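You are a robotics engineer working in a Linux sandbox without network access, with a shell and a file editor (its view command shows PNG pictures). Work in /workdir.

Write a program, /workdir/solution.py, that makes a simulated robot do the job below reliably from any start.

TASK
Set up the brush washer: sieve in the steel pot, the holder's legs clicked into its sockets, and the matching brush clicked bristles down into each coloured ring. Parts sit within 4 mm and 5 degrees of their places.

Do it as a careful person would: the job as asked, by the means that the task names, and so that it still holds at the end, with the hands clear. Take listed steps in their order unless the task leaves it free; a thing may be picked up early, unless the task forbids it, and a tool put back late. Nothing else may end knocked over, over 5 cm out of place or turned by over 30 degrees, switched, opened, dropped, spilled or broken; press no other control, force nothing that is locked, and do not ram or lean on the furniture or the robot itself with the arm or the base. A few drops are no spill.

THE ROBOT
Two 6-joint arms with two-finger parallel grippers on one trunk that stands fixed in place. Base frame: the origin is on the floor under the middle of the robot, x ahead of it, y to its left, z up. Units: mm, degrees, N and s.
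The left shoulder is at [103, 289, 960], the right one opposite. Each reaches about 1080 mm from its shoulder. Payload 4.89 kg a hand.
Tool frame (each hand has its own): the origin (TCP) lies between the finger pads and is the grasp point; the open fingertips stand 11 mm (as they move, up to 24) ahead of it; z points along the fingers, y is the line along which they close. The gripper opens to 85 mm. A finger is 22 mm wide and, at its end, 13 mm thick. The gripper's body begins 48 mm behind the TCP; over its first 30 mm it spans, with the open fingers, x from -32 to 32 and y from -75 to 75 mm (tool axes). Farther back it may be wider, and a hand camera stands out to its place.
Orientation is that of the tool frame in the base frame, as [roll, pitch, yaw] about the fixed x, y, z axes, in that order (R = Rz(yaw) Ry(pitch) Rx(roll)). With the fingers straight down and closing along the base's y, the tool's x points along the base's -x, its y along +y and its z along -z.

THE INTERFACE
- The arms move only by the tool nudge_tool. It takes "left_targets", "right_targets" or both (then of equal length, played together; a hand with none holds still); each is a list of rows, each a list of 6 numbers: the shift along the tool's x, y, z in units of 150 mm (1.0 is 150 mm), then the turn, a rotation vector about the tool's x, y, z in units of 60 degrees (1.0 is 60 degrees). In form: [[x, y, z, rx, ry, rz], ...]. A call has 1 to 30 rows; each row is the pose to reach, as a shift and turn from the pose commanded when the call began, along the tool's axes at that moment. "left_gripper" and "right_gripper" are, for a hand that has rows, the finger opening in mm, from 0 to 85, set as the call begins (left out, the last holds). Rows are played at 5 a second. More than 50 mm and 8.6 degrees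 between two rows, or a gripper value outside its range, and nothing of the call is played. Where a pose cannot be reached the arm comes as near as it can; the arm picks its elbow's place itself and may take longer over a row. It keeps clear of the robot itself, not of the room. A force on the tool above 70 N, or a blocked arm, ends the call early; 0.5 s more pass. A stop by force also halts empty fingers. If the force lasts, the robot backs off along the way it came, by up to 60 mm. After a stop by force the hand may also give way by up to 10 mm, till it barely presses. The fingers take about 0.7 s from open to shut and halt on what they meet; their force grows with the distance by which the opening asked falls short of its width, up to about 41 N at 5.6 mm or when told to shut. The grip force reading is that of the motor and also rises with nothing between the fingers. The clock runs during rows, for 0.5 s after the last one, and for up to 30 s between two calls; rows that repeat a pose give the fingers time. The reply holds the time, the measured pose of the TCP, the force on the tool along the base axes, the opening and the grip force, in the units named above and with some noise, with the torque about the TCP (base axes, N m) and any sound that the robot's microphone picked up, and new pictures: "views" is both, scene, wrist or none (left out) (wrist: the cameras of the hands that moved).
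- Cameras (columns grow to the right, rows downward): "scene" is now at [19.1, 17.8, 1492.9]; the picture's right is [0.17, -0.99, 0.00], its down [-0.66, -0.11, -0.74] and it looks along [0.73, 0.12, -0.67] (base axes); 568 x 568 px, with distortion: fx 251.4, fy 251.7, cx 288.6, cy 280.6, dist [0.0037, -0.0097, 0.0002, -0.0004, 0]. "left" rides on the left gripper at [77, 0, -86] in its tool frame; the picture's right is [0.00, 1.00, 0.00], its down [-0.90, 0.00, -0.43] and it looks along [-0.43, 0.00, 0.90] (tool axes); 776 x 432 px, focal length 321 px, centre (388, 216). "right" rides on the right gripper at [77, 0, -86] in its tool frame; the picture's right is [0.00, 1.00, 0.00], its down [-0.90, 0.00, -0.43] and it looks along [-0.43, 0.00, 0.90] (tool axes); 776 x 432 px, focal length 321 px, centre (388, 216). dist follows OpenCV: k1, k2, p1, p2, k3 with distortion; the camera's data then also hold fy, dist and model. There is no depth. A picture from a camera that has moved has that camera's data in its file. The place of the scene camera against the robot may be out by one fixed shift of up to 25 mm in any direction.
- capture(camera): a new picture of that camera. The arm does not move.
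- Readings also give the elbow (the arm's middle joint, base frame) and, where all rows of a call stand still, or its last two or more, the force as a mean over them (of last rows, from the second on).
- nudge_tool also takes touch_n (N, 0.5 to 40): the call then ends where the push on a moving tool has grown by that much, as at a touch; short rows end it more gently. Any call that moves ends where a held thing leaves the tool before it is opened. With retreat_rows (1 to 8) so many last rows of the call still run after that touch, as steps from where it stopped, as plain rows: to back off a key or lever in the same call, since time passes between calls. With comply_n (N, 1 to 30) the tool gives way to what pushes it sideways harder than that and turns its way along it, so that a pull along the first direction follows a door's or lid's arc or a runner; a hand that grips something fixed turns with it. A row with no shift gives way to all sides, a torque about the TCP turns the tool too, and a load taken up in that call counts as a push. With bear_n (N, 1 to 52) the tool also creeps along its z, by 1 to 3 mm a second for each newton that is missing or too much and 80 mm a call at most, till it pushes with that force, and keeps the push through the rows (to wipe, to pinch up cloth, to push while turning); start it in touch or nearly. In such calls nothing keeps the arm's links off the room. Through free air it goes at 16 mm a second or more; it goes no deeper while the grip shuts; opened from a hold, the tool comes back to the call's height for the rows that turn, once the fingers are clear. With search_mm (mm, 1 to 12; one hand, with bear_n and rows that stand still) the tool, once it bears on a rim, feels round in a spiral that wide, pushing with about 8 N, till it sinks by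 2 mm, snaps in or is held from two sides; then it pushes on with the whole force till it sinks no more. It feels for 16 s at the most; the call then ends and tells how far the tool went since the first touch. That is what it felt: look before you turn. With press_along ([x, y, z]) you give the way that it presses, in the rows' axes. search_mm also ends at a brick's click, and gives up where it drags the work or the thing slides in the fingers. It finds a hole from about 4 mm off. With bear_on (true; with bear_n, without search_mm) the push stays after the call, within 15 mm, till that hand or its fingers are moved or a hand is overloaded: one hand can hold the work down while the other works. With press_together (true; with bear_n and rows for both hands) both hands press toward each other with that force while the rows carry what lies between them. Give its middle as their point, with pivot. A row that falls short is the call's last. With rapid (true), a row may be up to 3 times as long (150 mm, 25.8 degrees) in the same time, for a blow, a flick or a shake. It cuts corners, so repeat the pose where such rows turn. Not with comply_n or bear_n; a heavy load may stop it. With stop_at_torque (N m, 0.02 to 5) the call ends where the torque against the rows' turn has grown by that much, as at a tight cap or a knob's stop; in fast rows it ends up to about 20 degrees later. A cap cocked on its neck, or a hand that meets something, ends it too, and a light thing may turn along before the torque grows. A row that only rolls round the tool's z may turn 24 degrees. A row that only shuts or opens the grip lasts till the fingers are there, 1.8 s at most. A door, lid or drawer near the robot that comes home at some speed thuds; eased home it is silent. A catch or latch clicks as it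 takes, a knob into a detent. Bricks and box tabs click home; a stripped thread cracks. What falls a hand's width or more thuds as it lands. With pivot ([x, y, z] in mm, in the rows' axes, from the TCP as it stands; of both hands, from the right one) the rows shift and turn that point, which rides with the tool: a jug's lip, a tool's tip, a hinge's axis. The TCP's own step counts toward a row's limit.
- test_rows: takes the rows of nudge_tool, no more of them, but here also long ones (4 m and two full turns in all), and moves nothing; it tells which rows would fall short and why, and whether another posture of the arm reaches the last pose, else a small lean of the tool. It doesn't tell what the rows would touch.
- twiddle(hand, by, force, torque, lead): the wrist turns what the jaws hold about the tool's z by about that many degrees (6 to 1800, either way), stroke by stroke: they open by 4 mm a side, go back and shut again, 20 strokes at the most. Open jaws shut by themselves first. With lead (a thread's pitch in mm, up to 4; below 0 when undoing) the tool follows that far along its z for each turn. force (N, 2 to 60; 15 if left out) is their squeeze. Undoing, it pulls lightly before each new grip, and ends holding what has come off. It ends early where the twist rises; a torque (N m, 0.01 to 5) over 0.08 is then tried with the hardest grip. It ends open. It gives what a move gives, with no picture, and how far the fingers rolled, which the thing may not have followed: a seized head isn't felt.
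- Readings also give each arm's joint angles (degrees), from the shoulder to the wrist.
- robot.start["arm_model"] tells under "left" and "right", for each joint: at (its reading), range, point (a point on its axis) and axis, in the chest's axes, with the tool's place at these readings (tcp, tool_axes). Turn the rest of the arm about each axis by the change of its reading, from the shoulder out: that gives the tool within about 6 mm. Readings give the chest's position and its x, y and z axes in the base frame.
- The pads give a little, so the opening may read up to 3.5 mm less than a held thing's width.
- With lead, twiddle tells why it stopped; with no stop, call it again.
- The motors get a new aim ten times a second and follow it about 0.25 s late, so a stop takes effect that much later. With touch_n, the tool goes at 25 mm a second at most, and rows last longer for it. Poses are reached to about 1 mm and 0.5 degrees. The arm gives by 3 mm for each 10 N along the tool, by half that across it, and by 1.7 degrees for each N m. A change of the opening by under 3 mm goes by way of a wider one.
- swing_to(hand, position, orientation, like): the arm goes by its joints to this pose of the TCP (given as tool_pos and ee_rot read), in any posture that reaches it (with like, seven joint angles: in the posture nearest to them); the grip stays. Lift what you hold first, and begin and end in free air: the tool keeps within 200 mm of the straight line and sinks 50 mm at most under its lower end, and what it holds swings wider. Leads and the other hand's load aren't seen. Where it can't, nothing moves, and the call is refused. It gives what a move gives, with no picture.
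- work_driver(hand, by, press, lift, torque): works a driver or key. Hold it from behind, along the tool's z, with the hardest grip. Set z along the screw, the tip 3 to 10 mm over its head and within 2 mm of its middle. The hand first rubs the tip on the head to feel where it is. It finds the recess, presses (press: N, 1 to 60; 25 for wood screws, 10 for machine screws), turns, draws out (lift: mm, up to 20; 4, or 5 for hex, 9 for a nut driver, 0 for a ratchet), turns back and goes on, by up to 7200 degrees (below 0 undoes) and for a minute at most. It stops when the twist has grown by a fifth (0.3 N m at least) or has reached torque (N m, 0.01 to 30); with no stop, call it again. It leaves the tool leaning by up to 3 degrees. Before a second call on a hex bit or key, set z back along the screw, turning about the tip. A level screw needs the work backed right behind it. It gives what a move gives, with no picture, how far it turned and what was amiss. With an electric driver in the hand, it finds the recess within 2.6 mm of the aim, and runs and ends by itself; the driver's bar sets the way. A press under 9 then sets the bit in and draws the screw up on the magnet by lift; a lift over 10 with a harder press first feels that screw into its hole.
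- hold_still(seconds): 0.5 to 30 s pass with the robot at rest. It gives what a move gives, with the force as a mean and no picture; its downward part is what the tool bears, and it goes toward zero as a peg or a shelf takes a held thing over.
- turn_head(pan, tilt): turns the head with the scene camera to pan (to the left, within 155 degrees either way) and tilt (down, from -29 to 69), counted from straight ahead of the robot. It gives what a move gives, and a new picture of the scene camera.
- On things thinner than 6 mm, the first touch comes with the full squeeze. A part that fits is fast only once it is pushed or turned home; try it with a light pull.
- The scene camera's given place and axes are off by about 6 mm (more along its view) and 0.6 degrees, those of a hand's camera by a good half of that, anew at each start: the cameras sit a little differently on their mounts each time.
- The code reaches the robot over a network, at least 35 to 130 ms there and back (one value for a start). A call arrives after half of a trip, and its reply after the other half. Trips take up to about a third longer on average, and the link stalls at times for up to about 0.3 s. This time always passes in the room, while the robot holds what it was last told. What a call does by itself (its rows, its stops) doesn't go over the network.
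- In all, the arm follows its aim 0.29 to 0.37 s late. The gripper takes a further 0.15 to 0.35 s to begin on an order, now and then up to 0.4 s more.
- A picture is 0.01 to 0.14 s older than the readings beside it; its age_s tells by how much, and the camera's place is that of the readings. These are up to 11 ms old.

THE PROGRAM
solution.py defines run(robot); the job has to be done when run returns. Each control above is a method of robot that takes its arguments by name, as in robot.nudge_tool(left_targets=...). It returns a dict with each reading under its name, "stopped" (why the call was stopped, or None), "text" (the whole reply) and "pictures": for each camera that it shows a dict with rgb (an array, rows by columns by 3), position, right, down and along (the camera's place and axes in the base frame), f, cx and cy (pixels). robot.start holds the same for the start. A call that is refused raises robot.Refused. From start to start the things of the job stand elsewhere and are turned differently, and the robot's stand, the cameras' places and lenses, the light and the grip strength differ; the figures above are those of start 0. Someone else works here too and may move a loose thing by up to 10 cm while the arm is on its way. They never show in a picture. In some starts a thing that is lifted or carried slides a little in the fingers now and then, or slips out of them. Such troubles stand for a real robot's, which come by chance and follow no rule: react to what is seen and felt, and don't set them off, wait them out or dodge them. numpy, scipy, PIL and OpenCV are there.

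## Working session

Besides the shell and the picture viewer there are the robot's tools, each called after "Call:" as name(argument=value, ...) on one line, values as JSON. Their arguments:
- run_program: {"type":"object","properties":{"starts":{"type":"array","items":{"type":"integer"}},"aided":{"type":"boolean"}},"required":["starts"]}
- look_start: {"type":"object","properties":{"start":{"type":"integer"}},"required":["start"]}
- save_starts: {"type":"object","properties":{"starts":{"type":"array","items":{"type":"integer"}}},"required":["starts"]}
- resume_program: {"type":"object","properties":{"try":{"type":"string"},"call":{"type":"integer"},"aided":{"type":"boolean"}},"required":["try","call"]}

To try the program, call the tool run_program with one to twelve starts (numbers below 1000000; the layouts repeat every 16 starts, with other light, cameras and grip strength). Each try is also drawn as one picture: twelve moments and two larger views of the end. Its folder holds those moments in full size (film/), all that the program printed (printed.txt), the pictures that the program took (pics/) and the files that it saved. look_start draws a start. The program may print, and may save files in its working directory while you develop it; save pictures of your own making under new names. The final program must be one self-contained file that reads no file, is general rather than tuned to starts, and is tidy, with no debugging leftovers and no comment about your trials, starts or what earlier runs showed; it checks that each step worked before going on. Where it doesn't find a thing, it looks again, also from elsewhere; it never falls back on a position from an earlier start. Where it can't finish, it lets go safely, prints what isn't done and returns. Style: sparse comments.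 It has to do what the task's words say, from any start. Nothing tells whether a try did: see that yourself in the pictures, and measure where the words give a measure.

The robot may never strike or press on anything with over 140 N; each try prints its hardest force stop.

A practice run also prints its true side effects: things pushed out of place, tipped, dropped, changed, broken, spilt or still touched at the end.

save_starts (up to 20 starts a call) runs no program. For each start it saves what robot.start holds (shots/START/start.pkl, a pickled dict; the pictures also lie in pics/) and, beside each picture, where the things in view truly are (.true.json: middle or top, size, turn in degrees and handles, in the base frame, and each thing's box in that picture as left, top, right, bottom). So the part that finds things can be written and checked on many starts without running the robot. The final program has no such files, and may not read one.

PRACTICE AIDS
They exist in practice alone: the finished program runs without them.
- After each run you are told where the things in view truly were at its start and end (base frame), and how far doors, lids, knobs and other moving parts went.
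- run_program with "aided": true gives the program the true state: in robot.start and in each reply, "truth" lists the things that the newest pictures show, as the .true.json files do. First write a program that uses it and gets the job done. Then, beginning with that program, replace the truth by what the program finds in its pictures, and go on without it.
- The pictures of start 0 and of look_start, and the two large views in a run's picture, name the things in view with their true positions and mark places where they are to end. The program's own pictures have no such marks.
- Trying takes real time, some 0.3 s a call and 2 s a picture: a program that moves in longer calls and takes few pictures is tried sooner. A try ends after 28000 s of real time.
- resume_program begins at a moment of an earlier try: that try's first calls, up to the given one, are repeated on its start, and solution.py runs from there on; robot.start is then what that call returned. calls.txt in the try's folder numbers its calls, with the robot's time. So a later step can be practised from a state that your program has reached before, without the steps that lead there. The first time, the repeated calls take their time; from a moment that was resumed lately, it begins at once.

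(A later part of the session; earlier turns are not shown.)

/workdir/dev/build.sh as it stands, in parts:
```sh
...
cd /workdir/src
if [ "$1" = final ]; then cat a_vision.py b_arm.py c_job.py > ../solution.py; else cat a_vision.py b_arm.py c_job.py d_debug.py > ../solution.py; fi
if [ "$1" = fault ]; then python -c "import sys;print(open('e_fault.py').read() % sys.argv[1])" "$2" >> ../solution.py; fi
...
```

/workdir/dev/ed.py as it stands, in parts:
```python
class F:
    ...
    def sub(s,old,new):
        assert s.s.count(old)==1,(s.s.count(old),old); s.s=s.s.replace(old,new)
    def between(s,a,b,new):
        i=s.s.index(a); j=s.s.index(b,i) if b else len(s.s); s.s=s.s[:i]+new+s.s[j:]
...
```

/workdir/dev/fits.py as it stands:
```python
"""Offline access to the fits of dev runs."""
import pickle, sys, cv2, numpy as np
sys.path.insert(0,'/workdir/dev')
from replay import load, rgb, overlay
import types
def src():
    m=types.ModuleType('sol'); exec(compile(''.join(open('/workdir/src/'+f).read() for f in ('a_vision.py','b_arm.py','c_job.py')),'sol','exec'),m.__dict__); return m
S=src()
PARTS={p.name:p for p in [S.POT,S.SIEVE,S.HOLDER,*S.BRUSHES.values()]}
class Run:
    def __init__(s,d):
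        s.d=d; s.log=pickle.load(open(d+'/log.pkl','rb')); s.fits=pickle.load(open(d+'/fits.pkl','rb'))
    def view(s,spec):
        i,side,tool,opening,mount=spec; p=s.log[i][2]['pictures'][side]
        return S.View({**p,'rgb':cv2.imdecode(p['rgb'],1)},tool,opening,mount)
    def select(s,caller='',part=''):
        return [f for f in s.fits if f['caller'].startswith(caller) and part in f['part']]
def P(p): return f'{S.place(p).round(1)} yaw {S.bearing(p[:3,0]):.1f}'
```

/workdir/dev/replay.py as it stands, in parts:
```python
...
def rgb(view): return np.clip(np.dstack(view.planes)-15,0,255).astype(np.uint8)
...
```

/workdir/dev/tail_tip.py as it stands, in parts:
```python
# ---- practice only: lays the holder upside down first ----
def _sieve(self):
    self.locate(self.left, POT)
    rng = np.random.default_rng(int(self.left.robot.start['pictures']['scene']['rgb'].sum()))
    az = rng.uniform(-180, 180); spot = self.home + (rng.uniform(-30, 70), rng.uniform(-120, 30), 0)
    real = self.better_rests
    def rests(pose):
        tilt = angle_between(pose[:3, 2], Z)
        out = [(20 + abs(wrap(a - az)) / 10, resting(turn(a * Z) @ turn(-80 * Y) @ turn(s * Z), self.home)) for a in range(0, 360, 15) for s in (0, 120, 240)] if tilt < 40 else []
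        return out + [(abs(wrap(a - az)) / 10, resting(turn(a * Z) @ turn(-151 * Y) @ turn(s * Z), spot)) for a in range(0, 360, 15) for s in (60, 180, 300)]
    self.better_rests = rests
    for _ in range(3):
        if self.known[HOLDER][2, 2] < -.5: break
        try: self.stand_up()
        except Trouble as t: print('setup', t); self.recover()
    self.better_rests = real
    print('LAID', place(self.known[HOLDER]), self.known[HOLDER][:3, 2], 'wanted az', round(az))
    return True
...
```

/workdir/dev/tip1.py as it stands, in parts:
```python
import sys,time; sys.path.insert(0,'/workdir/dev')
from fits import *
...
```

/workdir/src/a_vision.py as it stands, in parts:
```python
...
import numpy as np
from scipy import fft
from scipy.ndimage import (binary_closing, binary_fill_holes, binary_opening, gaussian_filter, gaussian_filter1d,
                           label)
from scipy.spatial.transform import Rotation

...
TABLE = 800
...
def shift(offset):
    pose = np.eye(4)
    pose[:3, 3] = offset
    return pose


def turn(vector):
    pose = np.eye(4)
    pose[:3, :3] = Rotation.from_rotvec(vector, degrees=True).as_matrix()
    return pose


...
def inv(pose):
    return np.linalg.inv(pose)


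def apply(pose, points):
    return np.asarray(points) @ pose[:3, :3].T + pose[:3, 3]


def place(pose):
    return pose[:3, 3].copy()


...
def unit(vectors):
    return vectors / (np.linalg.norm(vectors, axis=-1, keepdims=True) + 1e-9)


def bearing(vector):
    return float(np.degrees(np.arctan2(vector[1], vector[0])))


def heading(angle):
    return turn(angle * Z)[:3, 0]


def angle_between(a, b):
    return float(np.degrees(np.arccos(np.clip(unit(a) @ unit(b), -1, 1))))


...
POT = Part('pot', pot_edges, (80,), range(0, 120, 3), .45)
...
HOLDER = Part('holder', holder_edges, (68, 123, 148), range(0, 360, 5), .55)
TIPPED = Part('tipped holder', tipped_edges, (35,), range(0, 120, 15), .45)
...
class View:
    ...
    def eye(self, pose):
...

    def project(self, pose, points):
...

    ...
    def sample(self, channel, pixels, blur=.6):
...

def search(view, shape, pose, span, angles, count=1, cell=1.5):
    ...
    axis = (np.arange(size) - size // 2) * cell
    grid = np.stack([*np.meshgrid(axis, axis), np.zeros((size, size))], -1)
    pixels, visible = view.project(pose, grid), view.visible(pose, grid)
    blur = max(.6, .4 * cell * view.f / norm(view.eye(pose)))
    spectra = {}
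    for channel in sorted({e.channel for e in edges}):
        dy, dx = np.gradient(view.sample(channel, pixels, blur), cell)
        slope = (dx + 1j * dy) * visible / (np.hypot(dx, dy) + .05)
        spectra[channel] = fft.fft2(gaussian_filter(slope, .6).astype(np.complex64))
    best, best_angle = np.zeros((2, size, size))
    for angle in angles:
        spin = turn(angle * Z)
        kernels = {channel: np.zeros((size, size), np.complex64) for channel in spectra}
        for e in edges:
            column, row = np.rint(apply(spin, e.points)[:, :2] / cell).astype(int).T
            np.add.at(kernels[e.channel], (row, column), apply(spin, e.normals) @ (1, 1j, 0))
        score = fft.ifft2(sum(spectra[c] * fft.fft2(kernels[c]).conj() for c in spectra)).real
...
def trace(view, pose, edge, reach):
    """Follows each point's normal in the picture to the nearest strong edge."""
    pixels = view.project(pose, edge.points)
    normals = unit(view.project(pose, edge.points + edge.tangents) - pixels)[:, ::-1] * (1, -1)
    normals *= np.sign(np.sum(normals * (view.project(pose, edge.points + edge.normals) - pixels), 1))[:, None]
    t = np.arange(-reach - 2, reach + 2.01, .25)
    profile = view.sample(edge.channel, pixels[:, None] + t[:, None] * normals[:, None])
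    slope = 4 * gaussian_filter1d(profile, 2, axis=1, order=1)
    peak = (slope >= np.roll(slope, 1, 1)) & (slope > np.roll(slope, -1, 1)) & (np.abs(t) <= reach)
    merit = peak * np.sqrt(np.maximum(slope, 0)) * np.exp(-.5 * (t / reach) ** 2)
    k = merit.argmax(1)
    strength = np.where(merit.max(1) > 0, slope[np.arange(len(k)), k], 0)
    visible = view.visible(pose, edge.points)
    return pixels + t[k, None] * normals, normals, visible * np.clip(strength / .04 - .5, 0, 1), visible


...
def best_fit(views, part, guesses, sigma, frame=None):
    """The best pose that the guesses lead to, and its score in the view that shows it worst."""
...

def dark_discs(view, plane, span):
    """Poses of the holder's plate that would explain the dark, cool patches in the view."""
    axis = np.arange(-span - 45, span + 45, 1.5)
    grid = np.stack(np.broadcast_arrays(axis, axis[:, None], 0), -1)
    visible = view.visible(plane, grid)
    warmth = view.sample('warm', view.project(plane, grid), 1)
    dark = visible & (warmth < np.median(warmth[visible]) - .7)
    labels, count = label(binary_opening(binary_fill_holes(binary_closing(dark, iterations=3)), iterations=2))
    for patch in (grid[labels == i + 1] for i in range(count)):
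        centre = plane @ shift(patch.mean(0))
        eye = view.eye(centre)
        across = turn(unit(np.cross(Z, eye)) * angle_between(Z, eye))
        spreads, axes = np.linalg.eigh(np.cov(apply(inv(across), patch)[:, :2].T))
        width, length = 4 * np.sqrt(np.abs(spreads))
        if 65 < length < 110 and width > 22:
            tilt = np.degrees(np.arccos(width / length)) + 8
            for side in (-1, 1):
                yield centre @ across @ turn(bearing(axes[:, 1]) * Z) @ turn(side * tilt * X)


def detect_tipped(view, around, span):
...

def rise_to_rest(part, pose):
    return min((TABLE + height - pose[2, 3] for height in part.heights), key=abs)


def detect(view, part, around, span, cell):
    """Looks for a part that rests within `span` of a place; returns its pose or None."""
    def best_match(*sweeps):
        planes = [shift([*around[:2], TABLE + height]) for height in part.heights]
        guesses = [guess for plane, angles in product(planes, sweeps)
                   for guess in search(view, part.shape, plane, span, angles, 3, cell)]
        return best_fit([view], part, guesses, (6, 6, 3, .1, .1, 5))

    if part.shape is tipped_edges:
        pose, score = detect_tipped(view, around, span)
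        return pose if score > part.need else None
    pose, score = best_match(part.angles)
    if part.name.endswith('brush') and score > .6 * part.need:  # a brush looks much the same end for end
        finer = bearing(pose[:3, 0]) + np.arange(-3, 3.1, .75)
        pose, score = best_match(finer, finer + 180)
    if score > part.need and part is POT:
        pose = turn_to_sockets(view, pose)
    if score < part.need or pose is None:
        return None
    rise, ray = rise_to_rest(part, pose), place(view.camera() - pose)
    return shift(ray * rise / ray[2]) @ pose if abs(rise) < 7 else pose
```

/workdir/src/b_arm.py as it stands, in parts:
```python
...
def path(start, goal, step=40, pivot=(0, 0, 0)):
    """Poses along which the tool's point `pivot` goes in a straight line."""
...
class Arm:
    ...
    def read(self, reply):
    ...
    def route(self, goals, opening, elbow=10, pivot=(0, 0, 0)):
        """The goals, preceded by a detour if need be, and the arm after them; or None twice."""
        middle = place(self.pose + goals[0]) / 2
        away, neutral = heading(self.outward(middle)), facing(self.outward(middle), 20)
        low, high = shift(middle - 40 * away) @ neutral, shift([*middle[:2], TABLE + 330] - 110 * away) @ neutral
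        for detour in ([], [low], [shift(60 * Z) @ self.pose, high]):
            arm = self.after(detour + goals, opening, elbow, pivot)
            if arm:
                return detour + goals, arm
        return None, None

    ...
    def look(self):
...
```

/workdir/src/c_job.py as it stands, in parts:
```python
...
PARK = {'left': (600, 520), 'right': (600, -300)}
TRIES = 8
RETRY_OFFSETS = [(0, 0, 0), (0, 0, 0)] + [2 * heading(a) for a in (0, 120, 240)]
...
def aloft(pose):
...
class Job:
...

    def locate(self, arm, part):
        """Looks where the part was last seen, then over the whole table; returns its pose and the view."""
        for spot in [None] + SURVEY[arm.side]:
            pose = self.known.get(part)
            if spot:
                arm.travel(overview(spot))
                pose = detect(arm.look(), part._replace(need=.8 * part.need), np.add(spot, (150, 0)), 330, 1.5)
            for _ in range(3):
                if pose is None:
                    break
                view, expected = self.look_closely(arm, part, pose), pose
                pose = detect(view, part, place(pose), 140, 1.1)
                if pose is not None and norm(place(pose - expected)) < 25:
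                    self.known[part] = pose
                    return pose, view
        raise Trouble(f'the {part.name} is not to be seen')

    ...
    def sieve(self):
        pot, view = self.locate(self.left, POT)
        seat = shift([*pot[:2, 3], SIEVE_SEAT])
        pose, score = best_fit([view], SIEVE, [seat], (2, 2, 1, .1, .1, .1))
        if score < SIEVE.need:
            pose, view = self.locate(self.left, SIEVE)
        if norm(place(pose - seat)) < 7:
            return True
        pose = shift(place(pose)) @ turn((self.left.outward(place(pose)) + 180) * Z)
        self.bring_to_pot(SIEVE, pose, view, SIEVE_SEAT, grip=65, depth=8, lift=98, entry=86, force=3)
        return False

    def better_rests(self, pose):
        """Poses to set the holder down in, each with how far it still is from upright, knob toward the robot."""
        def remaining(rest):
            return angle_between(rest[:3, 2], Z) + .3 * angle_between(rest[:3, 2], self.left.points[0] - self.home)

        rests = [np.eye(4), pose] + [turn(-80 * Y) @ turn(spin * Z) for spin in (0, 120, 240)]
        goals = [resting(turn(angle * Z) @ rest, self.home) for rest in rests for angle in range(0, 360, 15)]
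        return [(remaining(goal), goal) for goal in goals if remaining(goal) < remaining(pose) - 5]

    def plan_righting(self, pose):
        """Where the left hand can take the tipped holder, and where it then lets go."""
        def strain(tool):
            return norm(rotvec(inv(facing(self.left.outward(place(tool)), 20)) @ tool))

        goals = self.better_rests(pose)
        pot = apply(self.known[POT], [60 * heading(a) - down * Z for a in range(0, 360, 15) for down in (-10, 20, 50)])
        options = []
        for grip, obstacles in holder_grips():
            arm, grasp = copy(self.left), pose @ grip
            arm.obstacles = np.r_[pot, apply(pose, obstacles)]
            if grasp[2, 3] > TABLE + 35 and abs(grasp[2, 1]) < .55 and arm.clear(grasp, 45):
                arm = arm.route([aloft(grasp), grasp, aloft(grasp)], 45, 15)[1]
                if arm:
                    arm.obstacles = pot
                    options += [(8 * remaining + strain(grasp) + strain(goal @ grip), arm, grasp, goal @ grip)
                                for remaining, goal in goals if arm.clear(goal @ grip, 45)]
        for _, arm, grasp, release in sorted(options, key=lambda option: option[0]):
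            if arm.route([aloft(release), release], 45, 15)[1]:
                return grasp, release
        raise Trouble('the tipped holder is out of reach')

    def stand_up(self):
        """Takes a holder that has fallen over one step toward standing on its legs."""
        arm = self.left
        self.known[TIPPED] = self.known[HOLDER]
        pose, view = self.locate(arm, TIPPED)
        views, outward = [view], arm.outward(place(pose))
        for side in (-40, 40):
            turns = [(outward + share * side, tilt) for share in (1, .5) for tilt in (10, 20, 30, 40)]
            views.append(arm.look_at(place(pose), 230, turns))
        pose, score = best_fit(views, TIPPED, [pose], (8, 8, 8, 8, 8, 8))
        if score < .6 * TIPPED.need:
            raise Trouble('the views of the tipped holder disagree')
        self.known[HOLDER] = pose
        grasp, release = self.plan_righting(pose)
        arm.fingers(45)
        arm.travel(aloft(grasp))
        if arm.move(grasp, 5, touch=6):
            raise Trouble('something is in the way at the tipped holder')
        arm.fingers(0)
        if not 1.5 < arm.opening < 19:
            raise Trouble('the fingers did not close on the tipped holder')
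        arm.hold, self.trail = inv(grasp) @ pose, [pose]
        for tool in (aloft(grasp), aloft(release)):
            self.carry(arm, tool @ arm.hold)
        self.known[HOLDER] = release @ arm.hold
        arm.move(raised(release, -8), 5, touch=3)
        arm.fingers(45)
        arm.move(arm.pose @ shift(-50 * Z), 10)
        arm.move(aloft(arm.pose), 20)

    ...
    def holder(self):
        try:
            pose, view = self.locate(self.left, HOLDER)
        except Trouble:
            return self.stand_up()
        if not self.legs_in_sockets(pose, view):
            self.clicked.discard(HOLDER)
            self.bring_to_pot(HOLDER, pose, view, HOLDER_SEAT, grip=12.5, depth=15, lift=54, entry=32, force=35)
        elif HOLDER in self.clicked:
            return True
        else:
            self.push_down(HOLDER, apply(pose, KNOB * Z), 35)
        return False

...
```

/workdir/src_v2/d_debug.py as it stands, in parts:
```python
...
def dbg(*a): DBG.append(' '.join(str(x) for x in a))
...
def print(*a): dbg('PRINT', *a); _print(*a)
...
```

View /workdir/runs/015_start3/film.png

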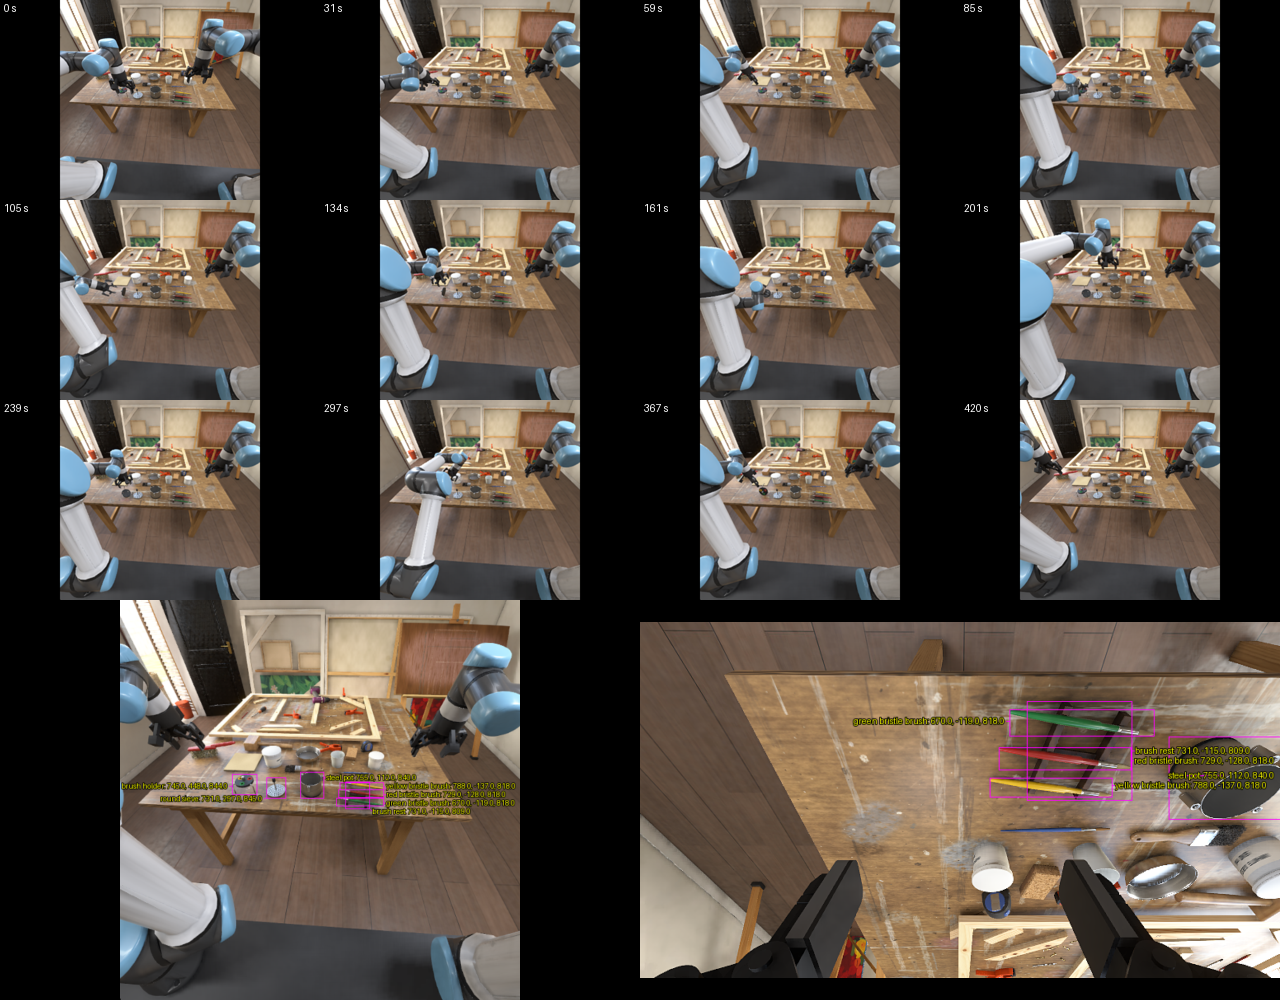

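```bash
cd /workdir && cat > /tmp/e6.py <<'EOF'
import sys; sys.path.insert(0,'/workdir/dev')
from ed import F
with F('a_vision.py') as f:
    f.sub('''    if part.shape is tipped_edges:
        pose, score = detect_tipped(view, around, span)
        return pose if score > part.need else None
''','')
    f.between('def dark_discs(','def rise_to_rest(','')
    f.s+='''

def dark_discs(view, around, span):
    """Poses of the middle of the holder's plate that would explain the dark, cool patches in the view."""
    plane, axis = shift([*around[:2], TABLE + TIPPED.heights[0]]), np.arange(-span - 45, span + 45, 1.5)
    grid = np.stack(np.broadcast_arrays(axis, axis[:, None], 0), -1)
    visible, warmth = view.visible(plane, grid), view.sample('warm', view.project(plane, grid), 1)
    dark = ndimage.binary_closing(visible & (warmth < np.median(warmth[visible]) - .7), iterations=3)
    labels, count = ndimage.label(ndimage.binary_opening(ndimage.binary_fill_holes(dark), iterations=2))
    for patch in (grid[labels == i + 1] for i in range(count)):
        ray = view.eye(plane) - patch.mean(0)
        across = turn(unit(np.cross(Z, ray)) * angle_between(Z, ray))
        spreads, axes = np.linalg.eigh(np.cov(apply(inv(across), patch)[:, :2].T))
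        width, length = 4 * np.sqrt(np.abs(spreads))
        centre = plane @ shift(patch.mean(0) + ray * max(0, 1 - 86 / length))
        if length > 65 and width > .25 * length and centre[2, 3] < TABLE + 140:
            tilt = np.degrees(np.arccos(width / length)) + 8
            for side in (-1, 1):
                yield centre @ across @ turn(bearing(axes[:, 1]) * Z) @ turn(side * tilt * X)


def detect_any_way_up(view, part, around, span, cell):
    """Like `detect`, for a holder that may have fallen over."""
    pose = detect(view, part, around, span, cell)
    if pose is not None:
        return pose
    guesses = [disc @ turn(flip * X) @ turn(spin * Z) @ shift(6 * Z)
               for disc, flip, spin in product(dark_discs(view, around, span), (0, 180), TIPPED.angles)]
    if not guesses:
        return None
    pose, _ = best_fit([view], TIPPED, guesses, (8,) * 6)
    guesses = [pose @ turn(lean * heading(angle)) for lean in (5, 14) for angle in range(0, 360, 45)]
    pose, score = best_fit([view], TIPPED, guesses, (8,) * 6)
    return pose if score > TIPPED.need else None
'''
    f.between('from scipy import fft','from scipy.spatial','from scipy import fft, ndimage\n')
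    f.sub('fft.fft2(gaussian_filter(','fft.fft2(ndimage.gaussian_filter(')
    f.sub('4 * gaussian_filter1d','4 * ndimage.gaussian_filter1d')
with F('b_arm.py') as f:
    f.sub('''        for detour in ([], [low], [shift(60 * Z) @ self.pose, high]):
''','''        for detour in ([], [low], [shift(60 * Z) @ self.pose, high], [shift(20 * Z - 80 * away) @ self.pose, high]):
''')
with F('c_job.py') as f:
    f.sub('def locate(self, arm, part):','def locate(self, arm, part, find=detect):')
    f.sub('pose = detect(arm.look(), part._replace','pose = find(arm.look(), part._replace')
    f.sub('pose = detect(view, part, place(pose), 140, 1.1)','pose = find(view, part, place(pose), 140, 1.1)')
    f.sub('''        try:
            pose, view = self.locate(self.left, HOLDER)
        except Trouble:
            return self.stand_up()
        if not self.legs''','''        pose, view = self.locate(self.left, HOLDER, detect_any_way_up)
        if angle_between(pose[:3, 2], Z) > 3:
            self.stand_up(pose, view)
        elif not self.legs''')
    f.between('    def stand_up(self):','        views, outward','''    def stand_up(self, pose, view):
        """Takes a holder that has fallen over one step toward standing on its legs."""
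        arm = self.left
''')
    f.sub("(8, 8, 8, 8, 8, 8)","(8,) * 6")
    f.sub("if remaining(goal) < remaining(pose) - 5]","if goal[2, 2] > .99 or remaining(goal) < remaining(pose) - 5]")
    f.sub("arm.route([aloft(grasp), grasp, aloft(grasp)], 45, 15)","arm.route([aloft(grasp), grasp, aloft(grasp)], 45, 18)")
    f.sub("arm.route([aloft(release), release], 45, 15)","arm.route([aloft(release), release, aloft(release @ shift(-50 * Z))], 45, 18)")
    f.sub("TRIES = 8","TRIES = 12")
EOF
python /tmp/e6.py; python - <<'EOF'
s=open('/workdir/dev/tail_tip.py').read()
s=s.replace("try: self.stand_up()","try: self.stand_up(*self.locate(self.left, HOLDER, detect_any_way_up))")
s=s.replace("""    self.locate(self.left, POT)
""","""    if getattr(self, 'laid', False): return True
    if not _real_sieve(self): return False
    self.laid = True
""").replace("def _sieve(self):","_real_sieve = Job.sieve\ndef _sieve(self):").replace("(rng.uniform(-30, 70), rng.uniform(-120, 30), 0)","(rng.uniform(-30, 80), rng.uniform(-200, 40), 0)")
open('/workdir/dev/tail_tip.py','w').write(s)
EOF
dev/build.sh && cat dev/tail_tip.py >> solution.py; awk 'length>120' src/[abc]*.py
```

```text
1168 ../solution.py
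```

Call:
run_program(starts=[3,1,2,4,7,8,12,15], aided=true)

```text
start 3: the program ran to its end; ended at 2110 s after 407 calls; force stops 0; side effects: none; picture: runs/016_start3/film.png
truly, at the start (base frame, mm): steel pot middle [755.0, 112.0, 840.0], turned -154.0 degrees; round sieve middle [731.0, 297.0, 845.0], turned -111.0 degrees; brush holder middle [751.0, 445.0, 844.0], turned -95.0 degrees; red bristle brush middle [729.0, -128.0, 818.0], turned 171.0 degrees; yellow bristle brush middle [788.0, -137.0, 818.0], turned 171.0 degrees; green bristle brush middle [670.0, -119.0, 818.0], turned 171.0 degrees; brush rest middle [731.0, -115.0, 809.0], turned -99.0 degrees
truly, at the end (base frame, mm): steel pot middle [755.0, 113.0, 840.0], turned -154.0 degrees; round sieve middle [753.0, 120.0, 849.0], turned -122.0 degrees; brush holder middle [748.0, 430.0, 840.0], turned -1.0 degrees; red bristle brush middle [729.0, -128.0, 818.0], turned 171.0 degrees; yellow bristle brush middle [788.0, -137.0, 818.0], turned 171.0 degrees; green bristle brush middle [670.0, -119.0, 818.0], turned 171.0 degrees; brush rest middle [731.0, -115.0, 809.0], turned -99.0 degrees
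truly, parts that move: orange clamp lever turns from 2 (shut) to 48 (open) degrees: 1.5 at the start, 1.5 to 1.5 on the way, 1.5 at the end
STEP [742, 446, 867] tilt 0 az -127 knob 50@15 -> 38@-58 [742, 446, 844] tilt 80 az -90
setup the fingers did not close on the tipped holder
STEP [679, 480, 867] tilt 0 az -156 knob 50@12 -> 38@-58 [742, 446, 844] tilt 80 az -90
setup the holder is not to be seen
LAID [741.6 446.3 844.4] [0.  1.  0.2] wanted az -85
Trouble: the holder is not to be seen
Trouble: the holder is not to be seen
Trouble: the holder is not to be seen
Trouble: the holder is not to be seen
Trouble: the holder is not to be seen
Trouble: the holder is not to be seen
Trouble: the holder is not to be seen
Trouble: the holder is not to be seen
Trouble: the holder is not to be seen
Trouble: the holder is not to be seen
Trouble: the holder is not to be seen
Trouble: the holder is not to be seen
Not done: the holder is not clicked in; the yellow brush is not clicked into its ring; the green brush is not clicked into its ring; the red brush is not clicked into its ring
calls 408 cpu 1665

start 1: the program ran to its end; ended at 1490 s after 273 calls; force stops 0; side effects: none; picture: runs/016_start1/film.png
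truly, at the start (base frame, mm): steel pot middle [850.0, 115.0, 840.0], turned 124.0 degrees; round sieve middle [826.0, 287.0, 845.0], turned 157.0 degrees; brush holder middle [902.0, 444.0, 844.0], turned -16.0 degrees; red bristle brush middle [867.0, -109.0, 818.0], turned 174.0 degrees; yellow bristle brush middle [927.0, -115.0, 818.0], turned 174.0 degrees; green bristle brush middle [808.0, -104.0, 818.0], turned 174.0 degrees; brush rest middle [868.0, -96.0, 809.0], turned -96.0 degrees
truly, at the end (base frame, mm): steel pot middle [850.0, 115.0, 840.0], turned 124.0 degrees; round sieve middle [856.0, 120.0, 849.0], turned 146.0 degrees; brush holder middle [882.0, 422.0, 844.0], turned 57.0 degrees; red bristle brush middle [867.0, -109.0, 818.0], turned 174.0 degrees; yellow bristle brush middle [927.0, -115.0, 818.0], turned 174.0 degrees; green bristle brush middle [808.0, -104.0, 818.0], turned 174.0 degrees
truly, parts that move: orange clamp lever turns from 2 (shut) to 48 (open) degrees: 1.5 at the start, 1.5 to 1.5 on the way, 1.5 at the end
STEP [900, 436, 868] tilt 0 az -5 knob 50@35 -> 47@86 [900, 436, 844] tilt 80 az 105
STEP [900, 439, 845] tilt 78 az 105 leg 25@-61 -> 46@-23 [877, 414, 825] tilt 151 az 90
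LAID [876.9 414.2 825.1] [-0.  -0.5 -0.9] wanted az 102
Trouble: the holder is not to be seen
Trouble: the holder is not to be seen
Trouble: the holder is not to be seen
Trouble: the holder is not to be seen
Trouble: the holder is not to be seen
Trouble: the holder is not to be seen
Trouble: the holder is not to be seen
Trouble: the holder is not to be seen
Trouble: the holder is not to be seen
Trouble: the holder is not to be seen
Trouble: the holder is not to be seen
Trouble: the holder is not to be seen
Not done: the holder is not clicked in; the yellow brush is not clicked into its ring; the green brush is not clicked into its ring; the red brush is not clicked into its ring
calls 274 cpu 1125

start 2: the program ran to its end; ended at 1990 s after 363 calls; force stops 0; side effects: none; picture: runs/016_start2/film.png
truly, at the start (base frame, mm): steel pot middle [812.0, 107.0, 840.0], turned -85.0 degrees; round sieve middle [818.0, 264.0, 845.0], turned -46.0 degrees; brush holder middle [826.0, 450.0, 844.0], turned 31.0 degrees; red bristle brush middle [839.0, -92.0, 818.0], turned 175.0 degrees; yellow bristle brush middle [899.0, -96.0, 818.0], turned 175.0 degrees; green bristle brush middle [779.0, -87.0, 818.0], turned 175.0 degrees
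truly, at the end (base frame, mm): steel pot middle [812.0, 107.0, 840.0], turned -85.0 degrees; round sieve middle [806.0, 106.0, 849.0], turned -57.0 degrees; brush holder middle [817.0, 422.0, 836.0], turned 6.0 degrees; red bristle brush middle [839.0, -92.0, 818.0], turned 175.0 degrees; yellow bristle brush middle [899.0, -96.0, 818.0], turned 175.0 degrees; green bristle brush middle [779.0, -87.0, 818.0], turned 175.0 degrees
truly, parts that move: orange clamp lever turns from 2 (shut) to 48 (open) degrees: 1.5 at the start, 1.5 to 1.5 on the way, 1.5 at the end
STEP [831, 442, 868] tilt 1 az -135 knob 51@21 -> 38@-73 [831, 442, 844] tilt 80 az -105
setup the holder is not to be seen
setup the holder is not to be seen
LAID [831.  442.5 844.4] [0.3 1.  0.2] wanted az -101
Trouble: the holder is not to be seen
Trouble: the holder is not to be seen
Trouble: the holder is not to be seen
Trouble: the holder is not to be seen
Trouble: the holder is not to be seen
Trouble: the holder is not to be seen
Trouble: the holder is not to be seen
Trouble: the holder is not to be seen
Trouble: the holder is not to be seen
Trouble: the holder is not to be seen
Trouble: the holder is not to be seen
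Trouble: the holder is not to be seen
Not done: the holder is not clicked in; the yellow brush is not clicked into its ring; the green brush is not clicked into its ring; the red brush is not clicked into its ring
calls 364 cpu 1534

start 4: the program ran to its end; ended at 546 s after 202 calls; force stops 0; side effects: none; picture: runs/016_start4/film.png
truly, at the start (base frame, mm): steel pot middle [789.0, 102.0, 840.0], turned 84.0 degrees; round sieve middle [832.0, 304.0, 845.0], turned -30.0 degrees; brush holder middle [841.0, 463.0, 844.0], turned -54.0 degrees; red bristle brush middle [775.0, -135.0, 818.0], turned -171.0 degrees; yellow bristle brush middle [835.0, -125.0, 818.0], turned -171.0 degrees; green bristle brush middle [716.0, -144.0, 818.0], turned -171.0 degrees; brush rest middle [773.0, -121.0, 809.0], turned -81.0 degrees
truly, at the end (base frame, mm): steel pot middle [789.0, 102.0, 840.0], turned 84.0 degrees; round sieve middle [797.0, 102.0, 849.0], turned -45.0 degrees; brush holder middle [787.0, 103.0, 900.0], turned 84.0 degrees; red bristle brush middle [775.0, -135.0, 818.0], turned -171.0 degrees; yellow bristle brush middle [835.0, -125.0, 818.0], turned -171.0 degrees; green bristle brush middle [716.0, -144.0, 818.0], turned -171.0 degrees; brush rest middle [773.0, -121.0, 809.0], turned -81.0 degrees
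truly, parts that move: orange clamp lever turns from 2 (shut) to 48 (open) degrees: 1.5 at the start, 1.5 to 1.5 on the way, 1.5 at the end
STEP [834, 457, 868] tilt 0 az 70 knob 70@-4 -> 29@82 [834, 458, 844] tilt 80 az 90
STEP [835, 461, 846] tilt 78 az 90 leg 26@-76 -> 46@-38 [887, 343, 825] tilt 151 az 75
LAID [887.4 343.1 825.1] [-0.1 -0.5 -0.9] wanted az 80
STEP [894, 340, 821] tilt 149 az 29 leg 21@21 -> 90@93 [834, 458, 844] tilt 80 az -0
STEP [836, 457, 846] tilt 78 az -0 leg 31@-8 -> 70@125 [834, 458, 868] tilt 0 az -49
The brush washer is set up.
calls 203 cpu 219

start 7: the program ran to its end; ended at 1578 s after 288 calls; force stops 0; side effects: none; picture: runs/016_start7/film.png
truly, at the start (base frame, mm): steel pot middle [836.0, 176.0, 840.0], turned -105.0 degrees; round sieve middle [830.0, 399.0, 845.0], turned -56.0 degrees; brush holder middle [842.0, 540.0, 844.0], turned 92.0 degrees; red bristle brush middle [857.0, -60.0, 818.0], turned -164.0 degrees; yellow bristle brush middle [915.0, -44.0, 818.0], turned -164.0 degrees; green bristle brush middle [799.0, -76.0, 818.0], turned -164.0 degrees
truly, at the end (base frame, mm): steel pot middle [836.0, 176.0, 840.0], turned -105.0 degrees; round sieve middle [829.0, 177.0, 849.0], turned -72.0 degrees; brush holder middle [834.0, 559.0, 849.0], turned 45.0 degrees; red bristle brush middle [857.0, -60.0, 818.0], turned -164.0 degrees; yellow bristle brush middle [915.0, -44.0, 818.0], turned -164.0 degrees; green bristle brush middle [799.0, -76.0, 818.0], turned -164.0 degrees
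truly, parts that move: orange clamp lever turns from 2 (shut) to 48 (open) degrees: 1.5 at the start, 1.5 to 1.5 on the way, 1.5 at the end
STEP [851, 540, 868] tilt 0 az -75 knob 50@41 -> 38@103 [851, 540, 844] tilt 80 az 135
setup the fingers did not close on the tipped holder
STEP [776, 493, 867] tilt 0 az -77 knob 50@44 -> 38@103 [851, 540, 844] tilt 80 az 135
setup the holder is not to be seen
LAID [851.1 540.  844.4] [ 0.7 -0.7  0.2] wanted az 136
Trouble: the holder is not to be seen
Trouble: the holder is not to be seen
Trouble: the holder is not to be seen
Trouble: the holder is not to be seen
Trouble: the holder is not to be seen
Trouble: the holder is not to be seen
Trouble: the holder is not to be seen
Trouble: the holder is not to be seen
Trouble: the holder is not to be seen
Trouble: the holder is not to be seen
Trouble: the holder is not to be seen
Trouble: the holder is not to be seen
Not done: the holder is not clicked in; the yellow brush is not clicked into its ring; the green brush is not clicked into its ring; the red brush is not clicked into its ring
calls 289 cpu 1194

start 8: the program ran to its end; ended at 1910 s after 380 calls; force stops 0; side effects: none; picture: runs/016_start8/film.png
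truly, at the start (base frame, mm): steel pot middle [844.0, 123.0, 840.0], turned -83.0 degrees; round sieve middle [900.0, 281.0, 845.0], turned -4.0 degrees; brush holder middle [851.0, 474.0, 844.0], turned -119.0 degrees; red bristle brush middle [846.0, -118.0, 818.0], turned -176.0 degrees; yellow bristle brush middle [905.0, -114.0, 818.0], turned -176.0 degrees; green bristle brush middle [786.0, -123.0, 818.0], turned -176.0 degrees; brush rest middle [844.0, -105.0, 809.0], turned -86.0 degrees
truly, at the end (base frame, mm): steel pot middle [844.0, 123.0, 840.0], turned -83.0 degrees; round sieve middle [837.0, 121.0, 849.0], turned -12.0 degrees; brush holder middle [828.0, 455.0, 849.0], turned 150.0 degrees; red bristle brush middle [846.0, -118.0, 818.0], turned -176.0 degrees; yellow bristle brush middle [905.0, -114.0, 818.0], turned -176.0 degrees; green bristle brush middle [786.0, -123.0, 818.0], turned -176.0 degrees; brush rest middle [844.0, -105.0, 809.0], turned -86.0 degrees
truly, parts that move: orange clamp lever turns from 2 (shut) to 48 (open) degrees: 1.5 at the start, 1.5 to 1.5 on the way, 1.5 at the end
Trouble: the part slipped out of the fingers
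STEP [843, 479, 868] tilt 0 az 141 knob 50@-9 -> 38@-88 [843, 479, 844] tilt 80 az -120
setup the fingers did not close on the tipped holder
STEP [902, 548, 868] tilt 0 az 70 knob 50@-9 -> 38@-88 [843, 479, 844] tilt 80 az -120
setup the part slipped out of the fingers
STEP [907, 538, 868] tilt 0 az 38 knob 50@60 -> 38@-88 [843, 479, 844] tilt 80 az -120
LAID [842.7 478.9 844.4] [0.5 0.9 0.2] wanted az -125
Trouble: the holder is not to be seen
Trouble: the holder is not to be seen
Trouble: the holder is not to be seen
Trouble: the holder is not to be seen
Trouble: the holder is not to be seen
Trouble: the holder is not to be seen
Trouble: the holder is not to be seen
Trouble: the holder is not to be seen
Trouble: the holder is not to be seen
Trouble: the holder is not to be seen
Trouble: the holder is not to be seen
Trouble: the holder is not to be seen
Not done: the holder is not clicked in; the yellow brush is not clicked into its ring; the green brush is not clicked into its ring; the red brush is not clicked into its ring
calls 381 cpu 1412

start 12: the program ran to its end; ended at 2195 s after 428 calls; force stops 0; side effects: none; picture: runs/016_start12/film.png
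truly, at the start (base frame, mm): steel pot middle [694.0, 163.0, 840.0], turned 88.0 degrees; round sieve middle [785.0, 306.0, 845.0], turned -38.0 degrees; brush holder middle [717.0, 476.0, 844.0], turned 43.0 degrees; red bristle brush middle [755.0, -84.0, 818.0], turned -153.0 degrees; yellow bristle brush middle [808.0, -57.0, 818.0], turned -153.0 degrees; green bristle brush middle [701.0, -110.0, 818.0], turned -153.0 degrees; brush rest middle [748.0, -72.0, 809.0], turned -63.0 degrees
truly, at the end (base frame, mm): steel pot middle [694.0, 163.0, 840.0], turned 88.0 degrees; round sieve middle [701.0, 162.0, 849.0], turned -49.0 degrees; brush holder middle [705.0, 453.0, 836.0], turned -10.0 degrees; red bristle brush middle [755.0, -84.0, 818.0], turned -153.0 degrees; yellow bristle brush middle [808.0, -57.0, 818.0], turned -153.0 degrees; green bristle brush middle [701.0, -110.0, 818.0], turned -153.0 degrees; brush rest middle [748.0, -72.0, 809.0], turned -63.0 degrees
truly, parts that move: orange clamp lever turns from 2 (shut) to 48 (open) degrees: 1.5 at the start, 1.5 to 1.5 on the way, 1.5 at the end
Trouble: the sieve has moved
STEP [723, 470, 868] tilt 0 az 97 knob 50@33 -> 38@-88 [723, 470, 844] tilt 80 az -120
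setup the holder is not to be seen
setup the holder is not to be seen
LAID [723.1 470.  844.4] [0.5 0.9 0.2] wanted az -117
Trouble: the holder is not to be seen
Trouble: the holder is not to be seen
Trouble: the holder is not to be seen
Trouble: the holder is not to be seen
Trouble: the holder is not to be seen
Trouble: the holder is not to be seen
Trouble: the holder is not to be seen
Trouble: the holder is not to be seen
Trouble: the holder is not to be seen
Trouble: the holder is not to be seen
Trouble: the holder is not to be seen
Trouble: the holder is not to be seen
Not done: the holder is not clicked in; the yellow brush is not clicked into its ring; the green brush is not clicked into its ring; the red brush is not clicked into its ring
calls 429 cpu 1757

start 15: the program ran to its end; ended at 539 s after 214 calls; force stops 0; side effects: none; picture: runs/016_start15/film.png
truly, at the start (base frame, mm): steel pot middle [753.0, 187.0, 840.0], turned 14.0 degrees; round sieve middle [806.0, 326.0, 845.0], turned 92.0 degrees; brush holder middle [769.0, 489.0, 844.0], turned 167.0 degrees; red bristle brush middle [740.0, -83.0, 818.0], turned -167.0 degrees; yellow bristle brush middle [798.0, -70.0, 818.0], turned -167.0 degrees; green bristle brush middle [681.0, -97.0, 818.0], turned -167.0 degrees; brush rest middle [736.0, -70.0, 809.0], turned -77.0 degrees
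truly, at the end (base frame, mm): steel pot middle [753.0, 187.0, 840.0], turned 14.0 degrees; round sieve middle [755.0, 180.0, 849.0], turned 81.0 degrees; brush holder middle [753.0, 189.0, 900.0], turned 14.0 degrees; red bristle brush middle [740.0, -83.0, 818.0], turned -167.0 degrees; yellow bristle brush middle [798.0, -70.0, 818.0], turned -167.0 degrees; green bristle brush middle [681.0, -97.0, 818.0], turned -167.0 degrees; brush rest middle [736.0, -70.0, 809.0], turned -77.0 degrees
truly, parts that move: orange clamp lever turns from 2 (shut) to 48 (open) degrees: 1.5 at the start, 1.5 to 1.5 on the way, 1.5 at the end
STEP [772, 499, 868] tilt 0 az 130 knob 50@-123 -> 38@-32 [772, 499, 844] tilt 80 az -0
STEP [775, 499, 846] tilt 78 az 0 leg 70@94 -> 12@-55 [811, 319, 825] tilt 151 az -15
LAID [811.1 319.3 825.1] [-0.5  0.1 -0.9] wanted az 2
STEP [809, 313, 821] tilt 149 az -48 leg 21@-52 -> 70@88 [772, 499, 844] tilt 80 az 0
STEP [774, 500, 846] tilt 78 az 0 leg 31@-7 -> 70@155 [772, 499, 868] tilt 0 az 1
Trouble: the holder has moved
The brush washer is set up.
calls 215 cpu 183
```

```bash
cd /workdir; cat > dev/tip4.py <<'EOF'
import sys,time,re; sys.path.insert(0,'/workdir/dev')
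from fits import *
outs=[]
for s in (3,1,2,7,8,12):
    d=f'runs/016_start{s}'; R=Run(d); L=open(d+'/dbg.txt').read().split('\n')
    k=[i for i,l in enumerate(L) if 'LAID' in l][0]
    pics=[(j,int(re.match(r'#(\d+)',l).group(1))) for j,l in enumerate(L) if j>k and ' pic ' in l]
    j,i=pics[0]; print(s,i,[l[3:90] for l in L[j+1:j+4] if 'fit' in l])
    v=R.view([v for f in R.fits for v in f['views'] if v[0]==i][0])
    px=np.stack(np.meshgrid(np.arange(776.),np.arange(432.)),-1); w=v.sample('warm',px,1)
    im=rgb(v)[:,:,::-1].copy(); m=(w<np.median(w)-.7).astype(np.uint8)
    cv2.drawContours(im,cv2.findContours(m,cv2.RETR_LIST,cv2.CHAIN_APPROX_NONE)[0],-1,(255,0,255),1)
    outs.append(im[30:400,140:640])
cv2.imwrite('pics/tip.png',np.vstack([np.hstack(outs[:3]),np.hstack(outs[3:])]))
EOF
python dev/tip4.py
```

```text
3 132 ['fit detect<detect_any_way_up<locate holder n9 score 0.12 [712.9 419.8 867.8] yaw -40.1 ']
1 106 ['fit detect<detect_any_way_up<locate holder n9 score 0.13 [841.9 433.2 923.6] yaw 21.1 x', 'fit detect_any_way_up<locate<holder tipped holder n32 score 0.15 [883.4 396.5 839.2] ya', 'fit detect_any_way_up<locate<holder tipped holder n16 score 0.15 [885.4 397.6 839.5] ya']
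2 124 ['fit detect<detect_any_way_up<locate holder n9 score 0.11 [823.3 436.1 867. ] yaw 78.8 x']
7 121 ['fit detect<detect_any_way_up<locate holder n9 score 0.10 [830.4 535.2 926. ] yaw -79.7 ']
8 141 ['fit detect<detect_any_way_up<locate holder n9 score 0.12 [806.7 472.8 867.3] yaw 10.7 x']
12 153 ['fit detect<detect_any_way_up<locate holder n9 score 0.14 [851.6 459.6 867.9] yaw 169.6 ']
```

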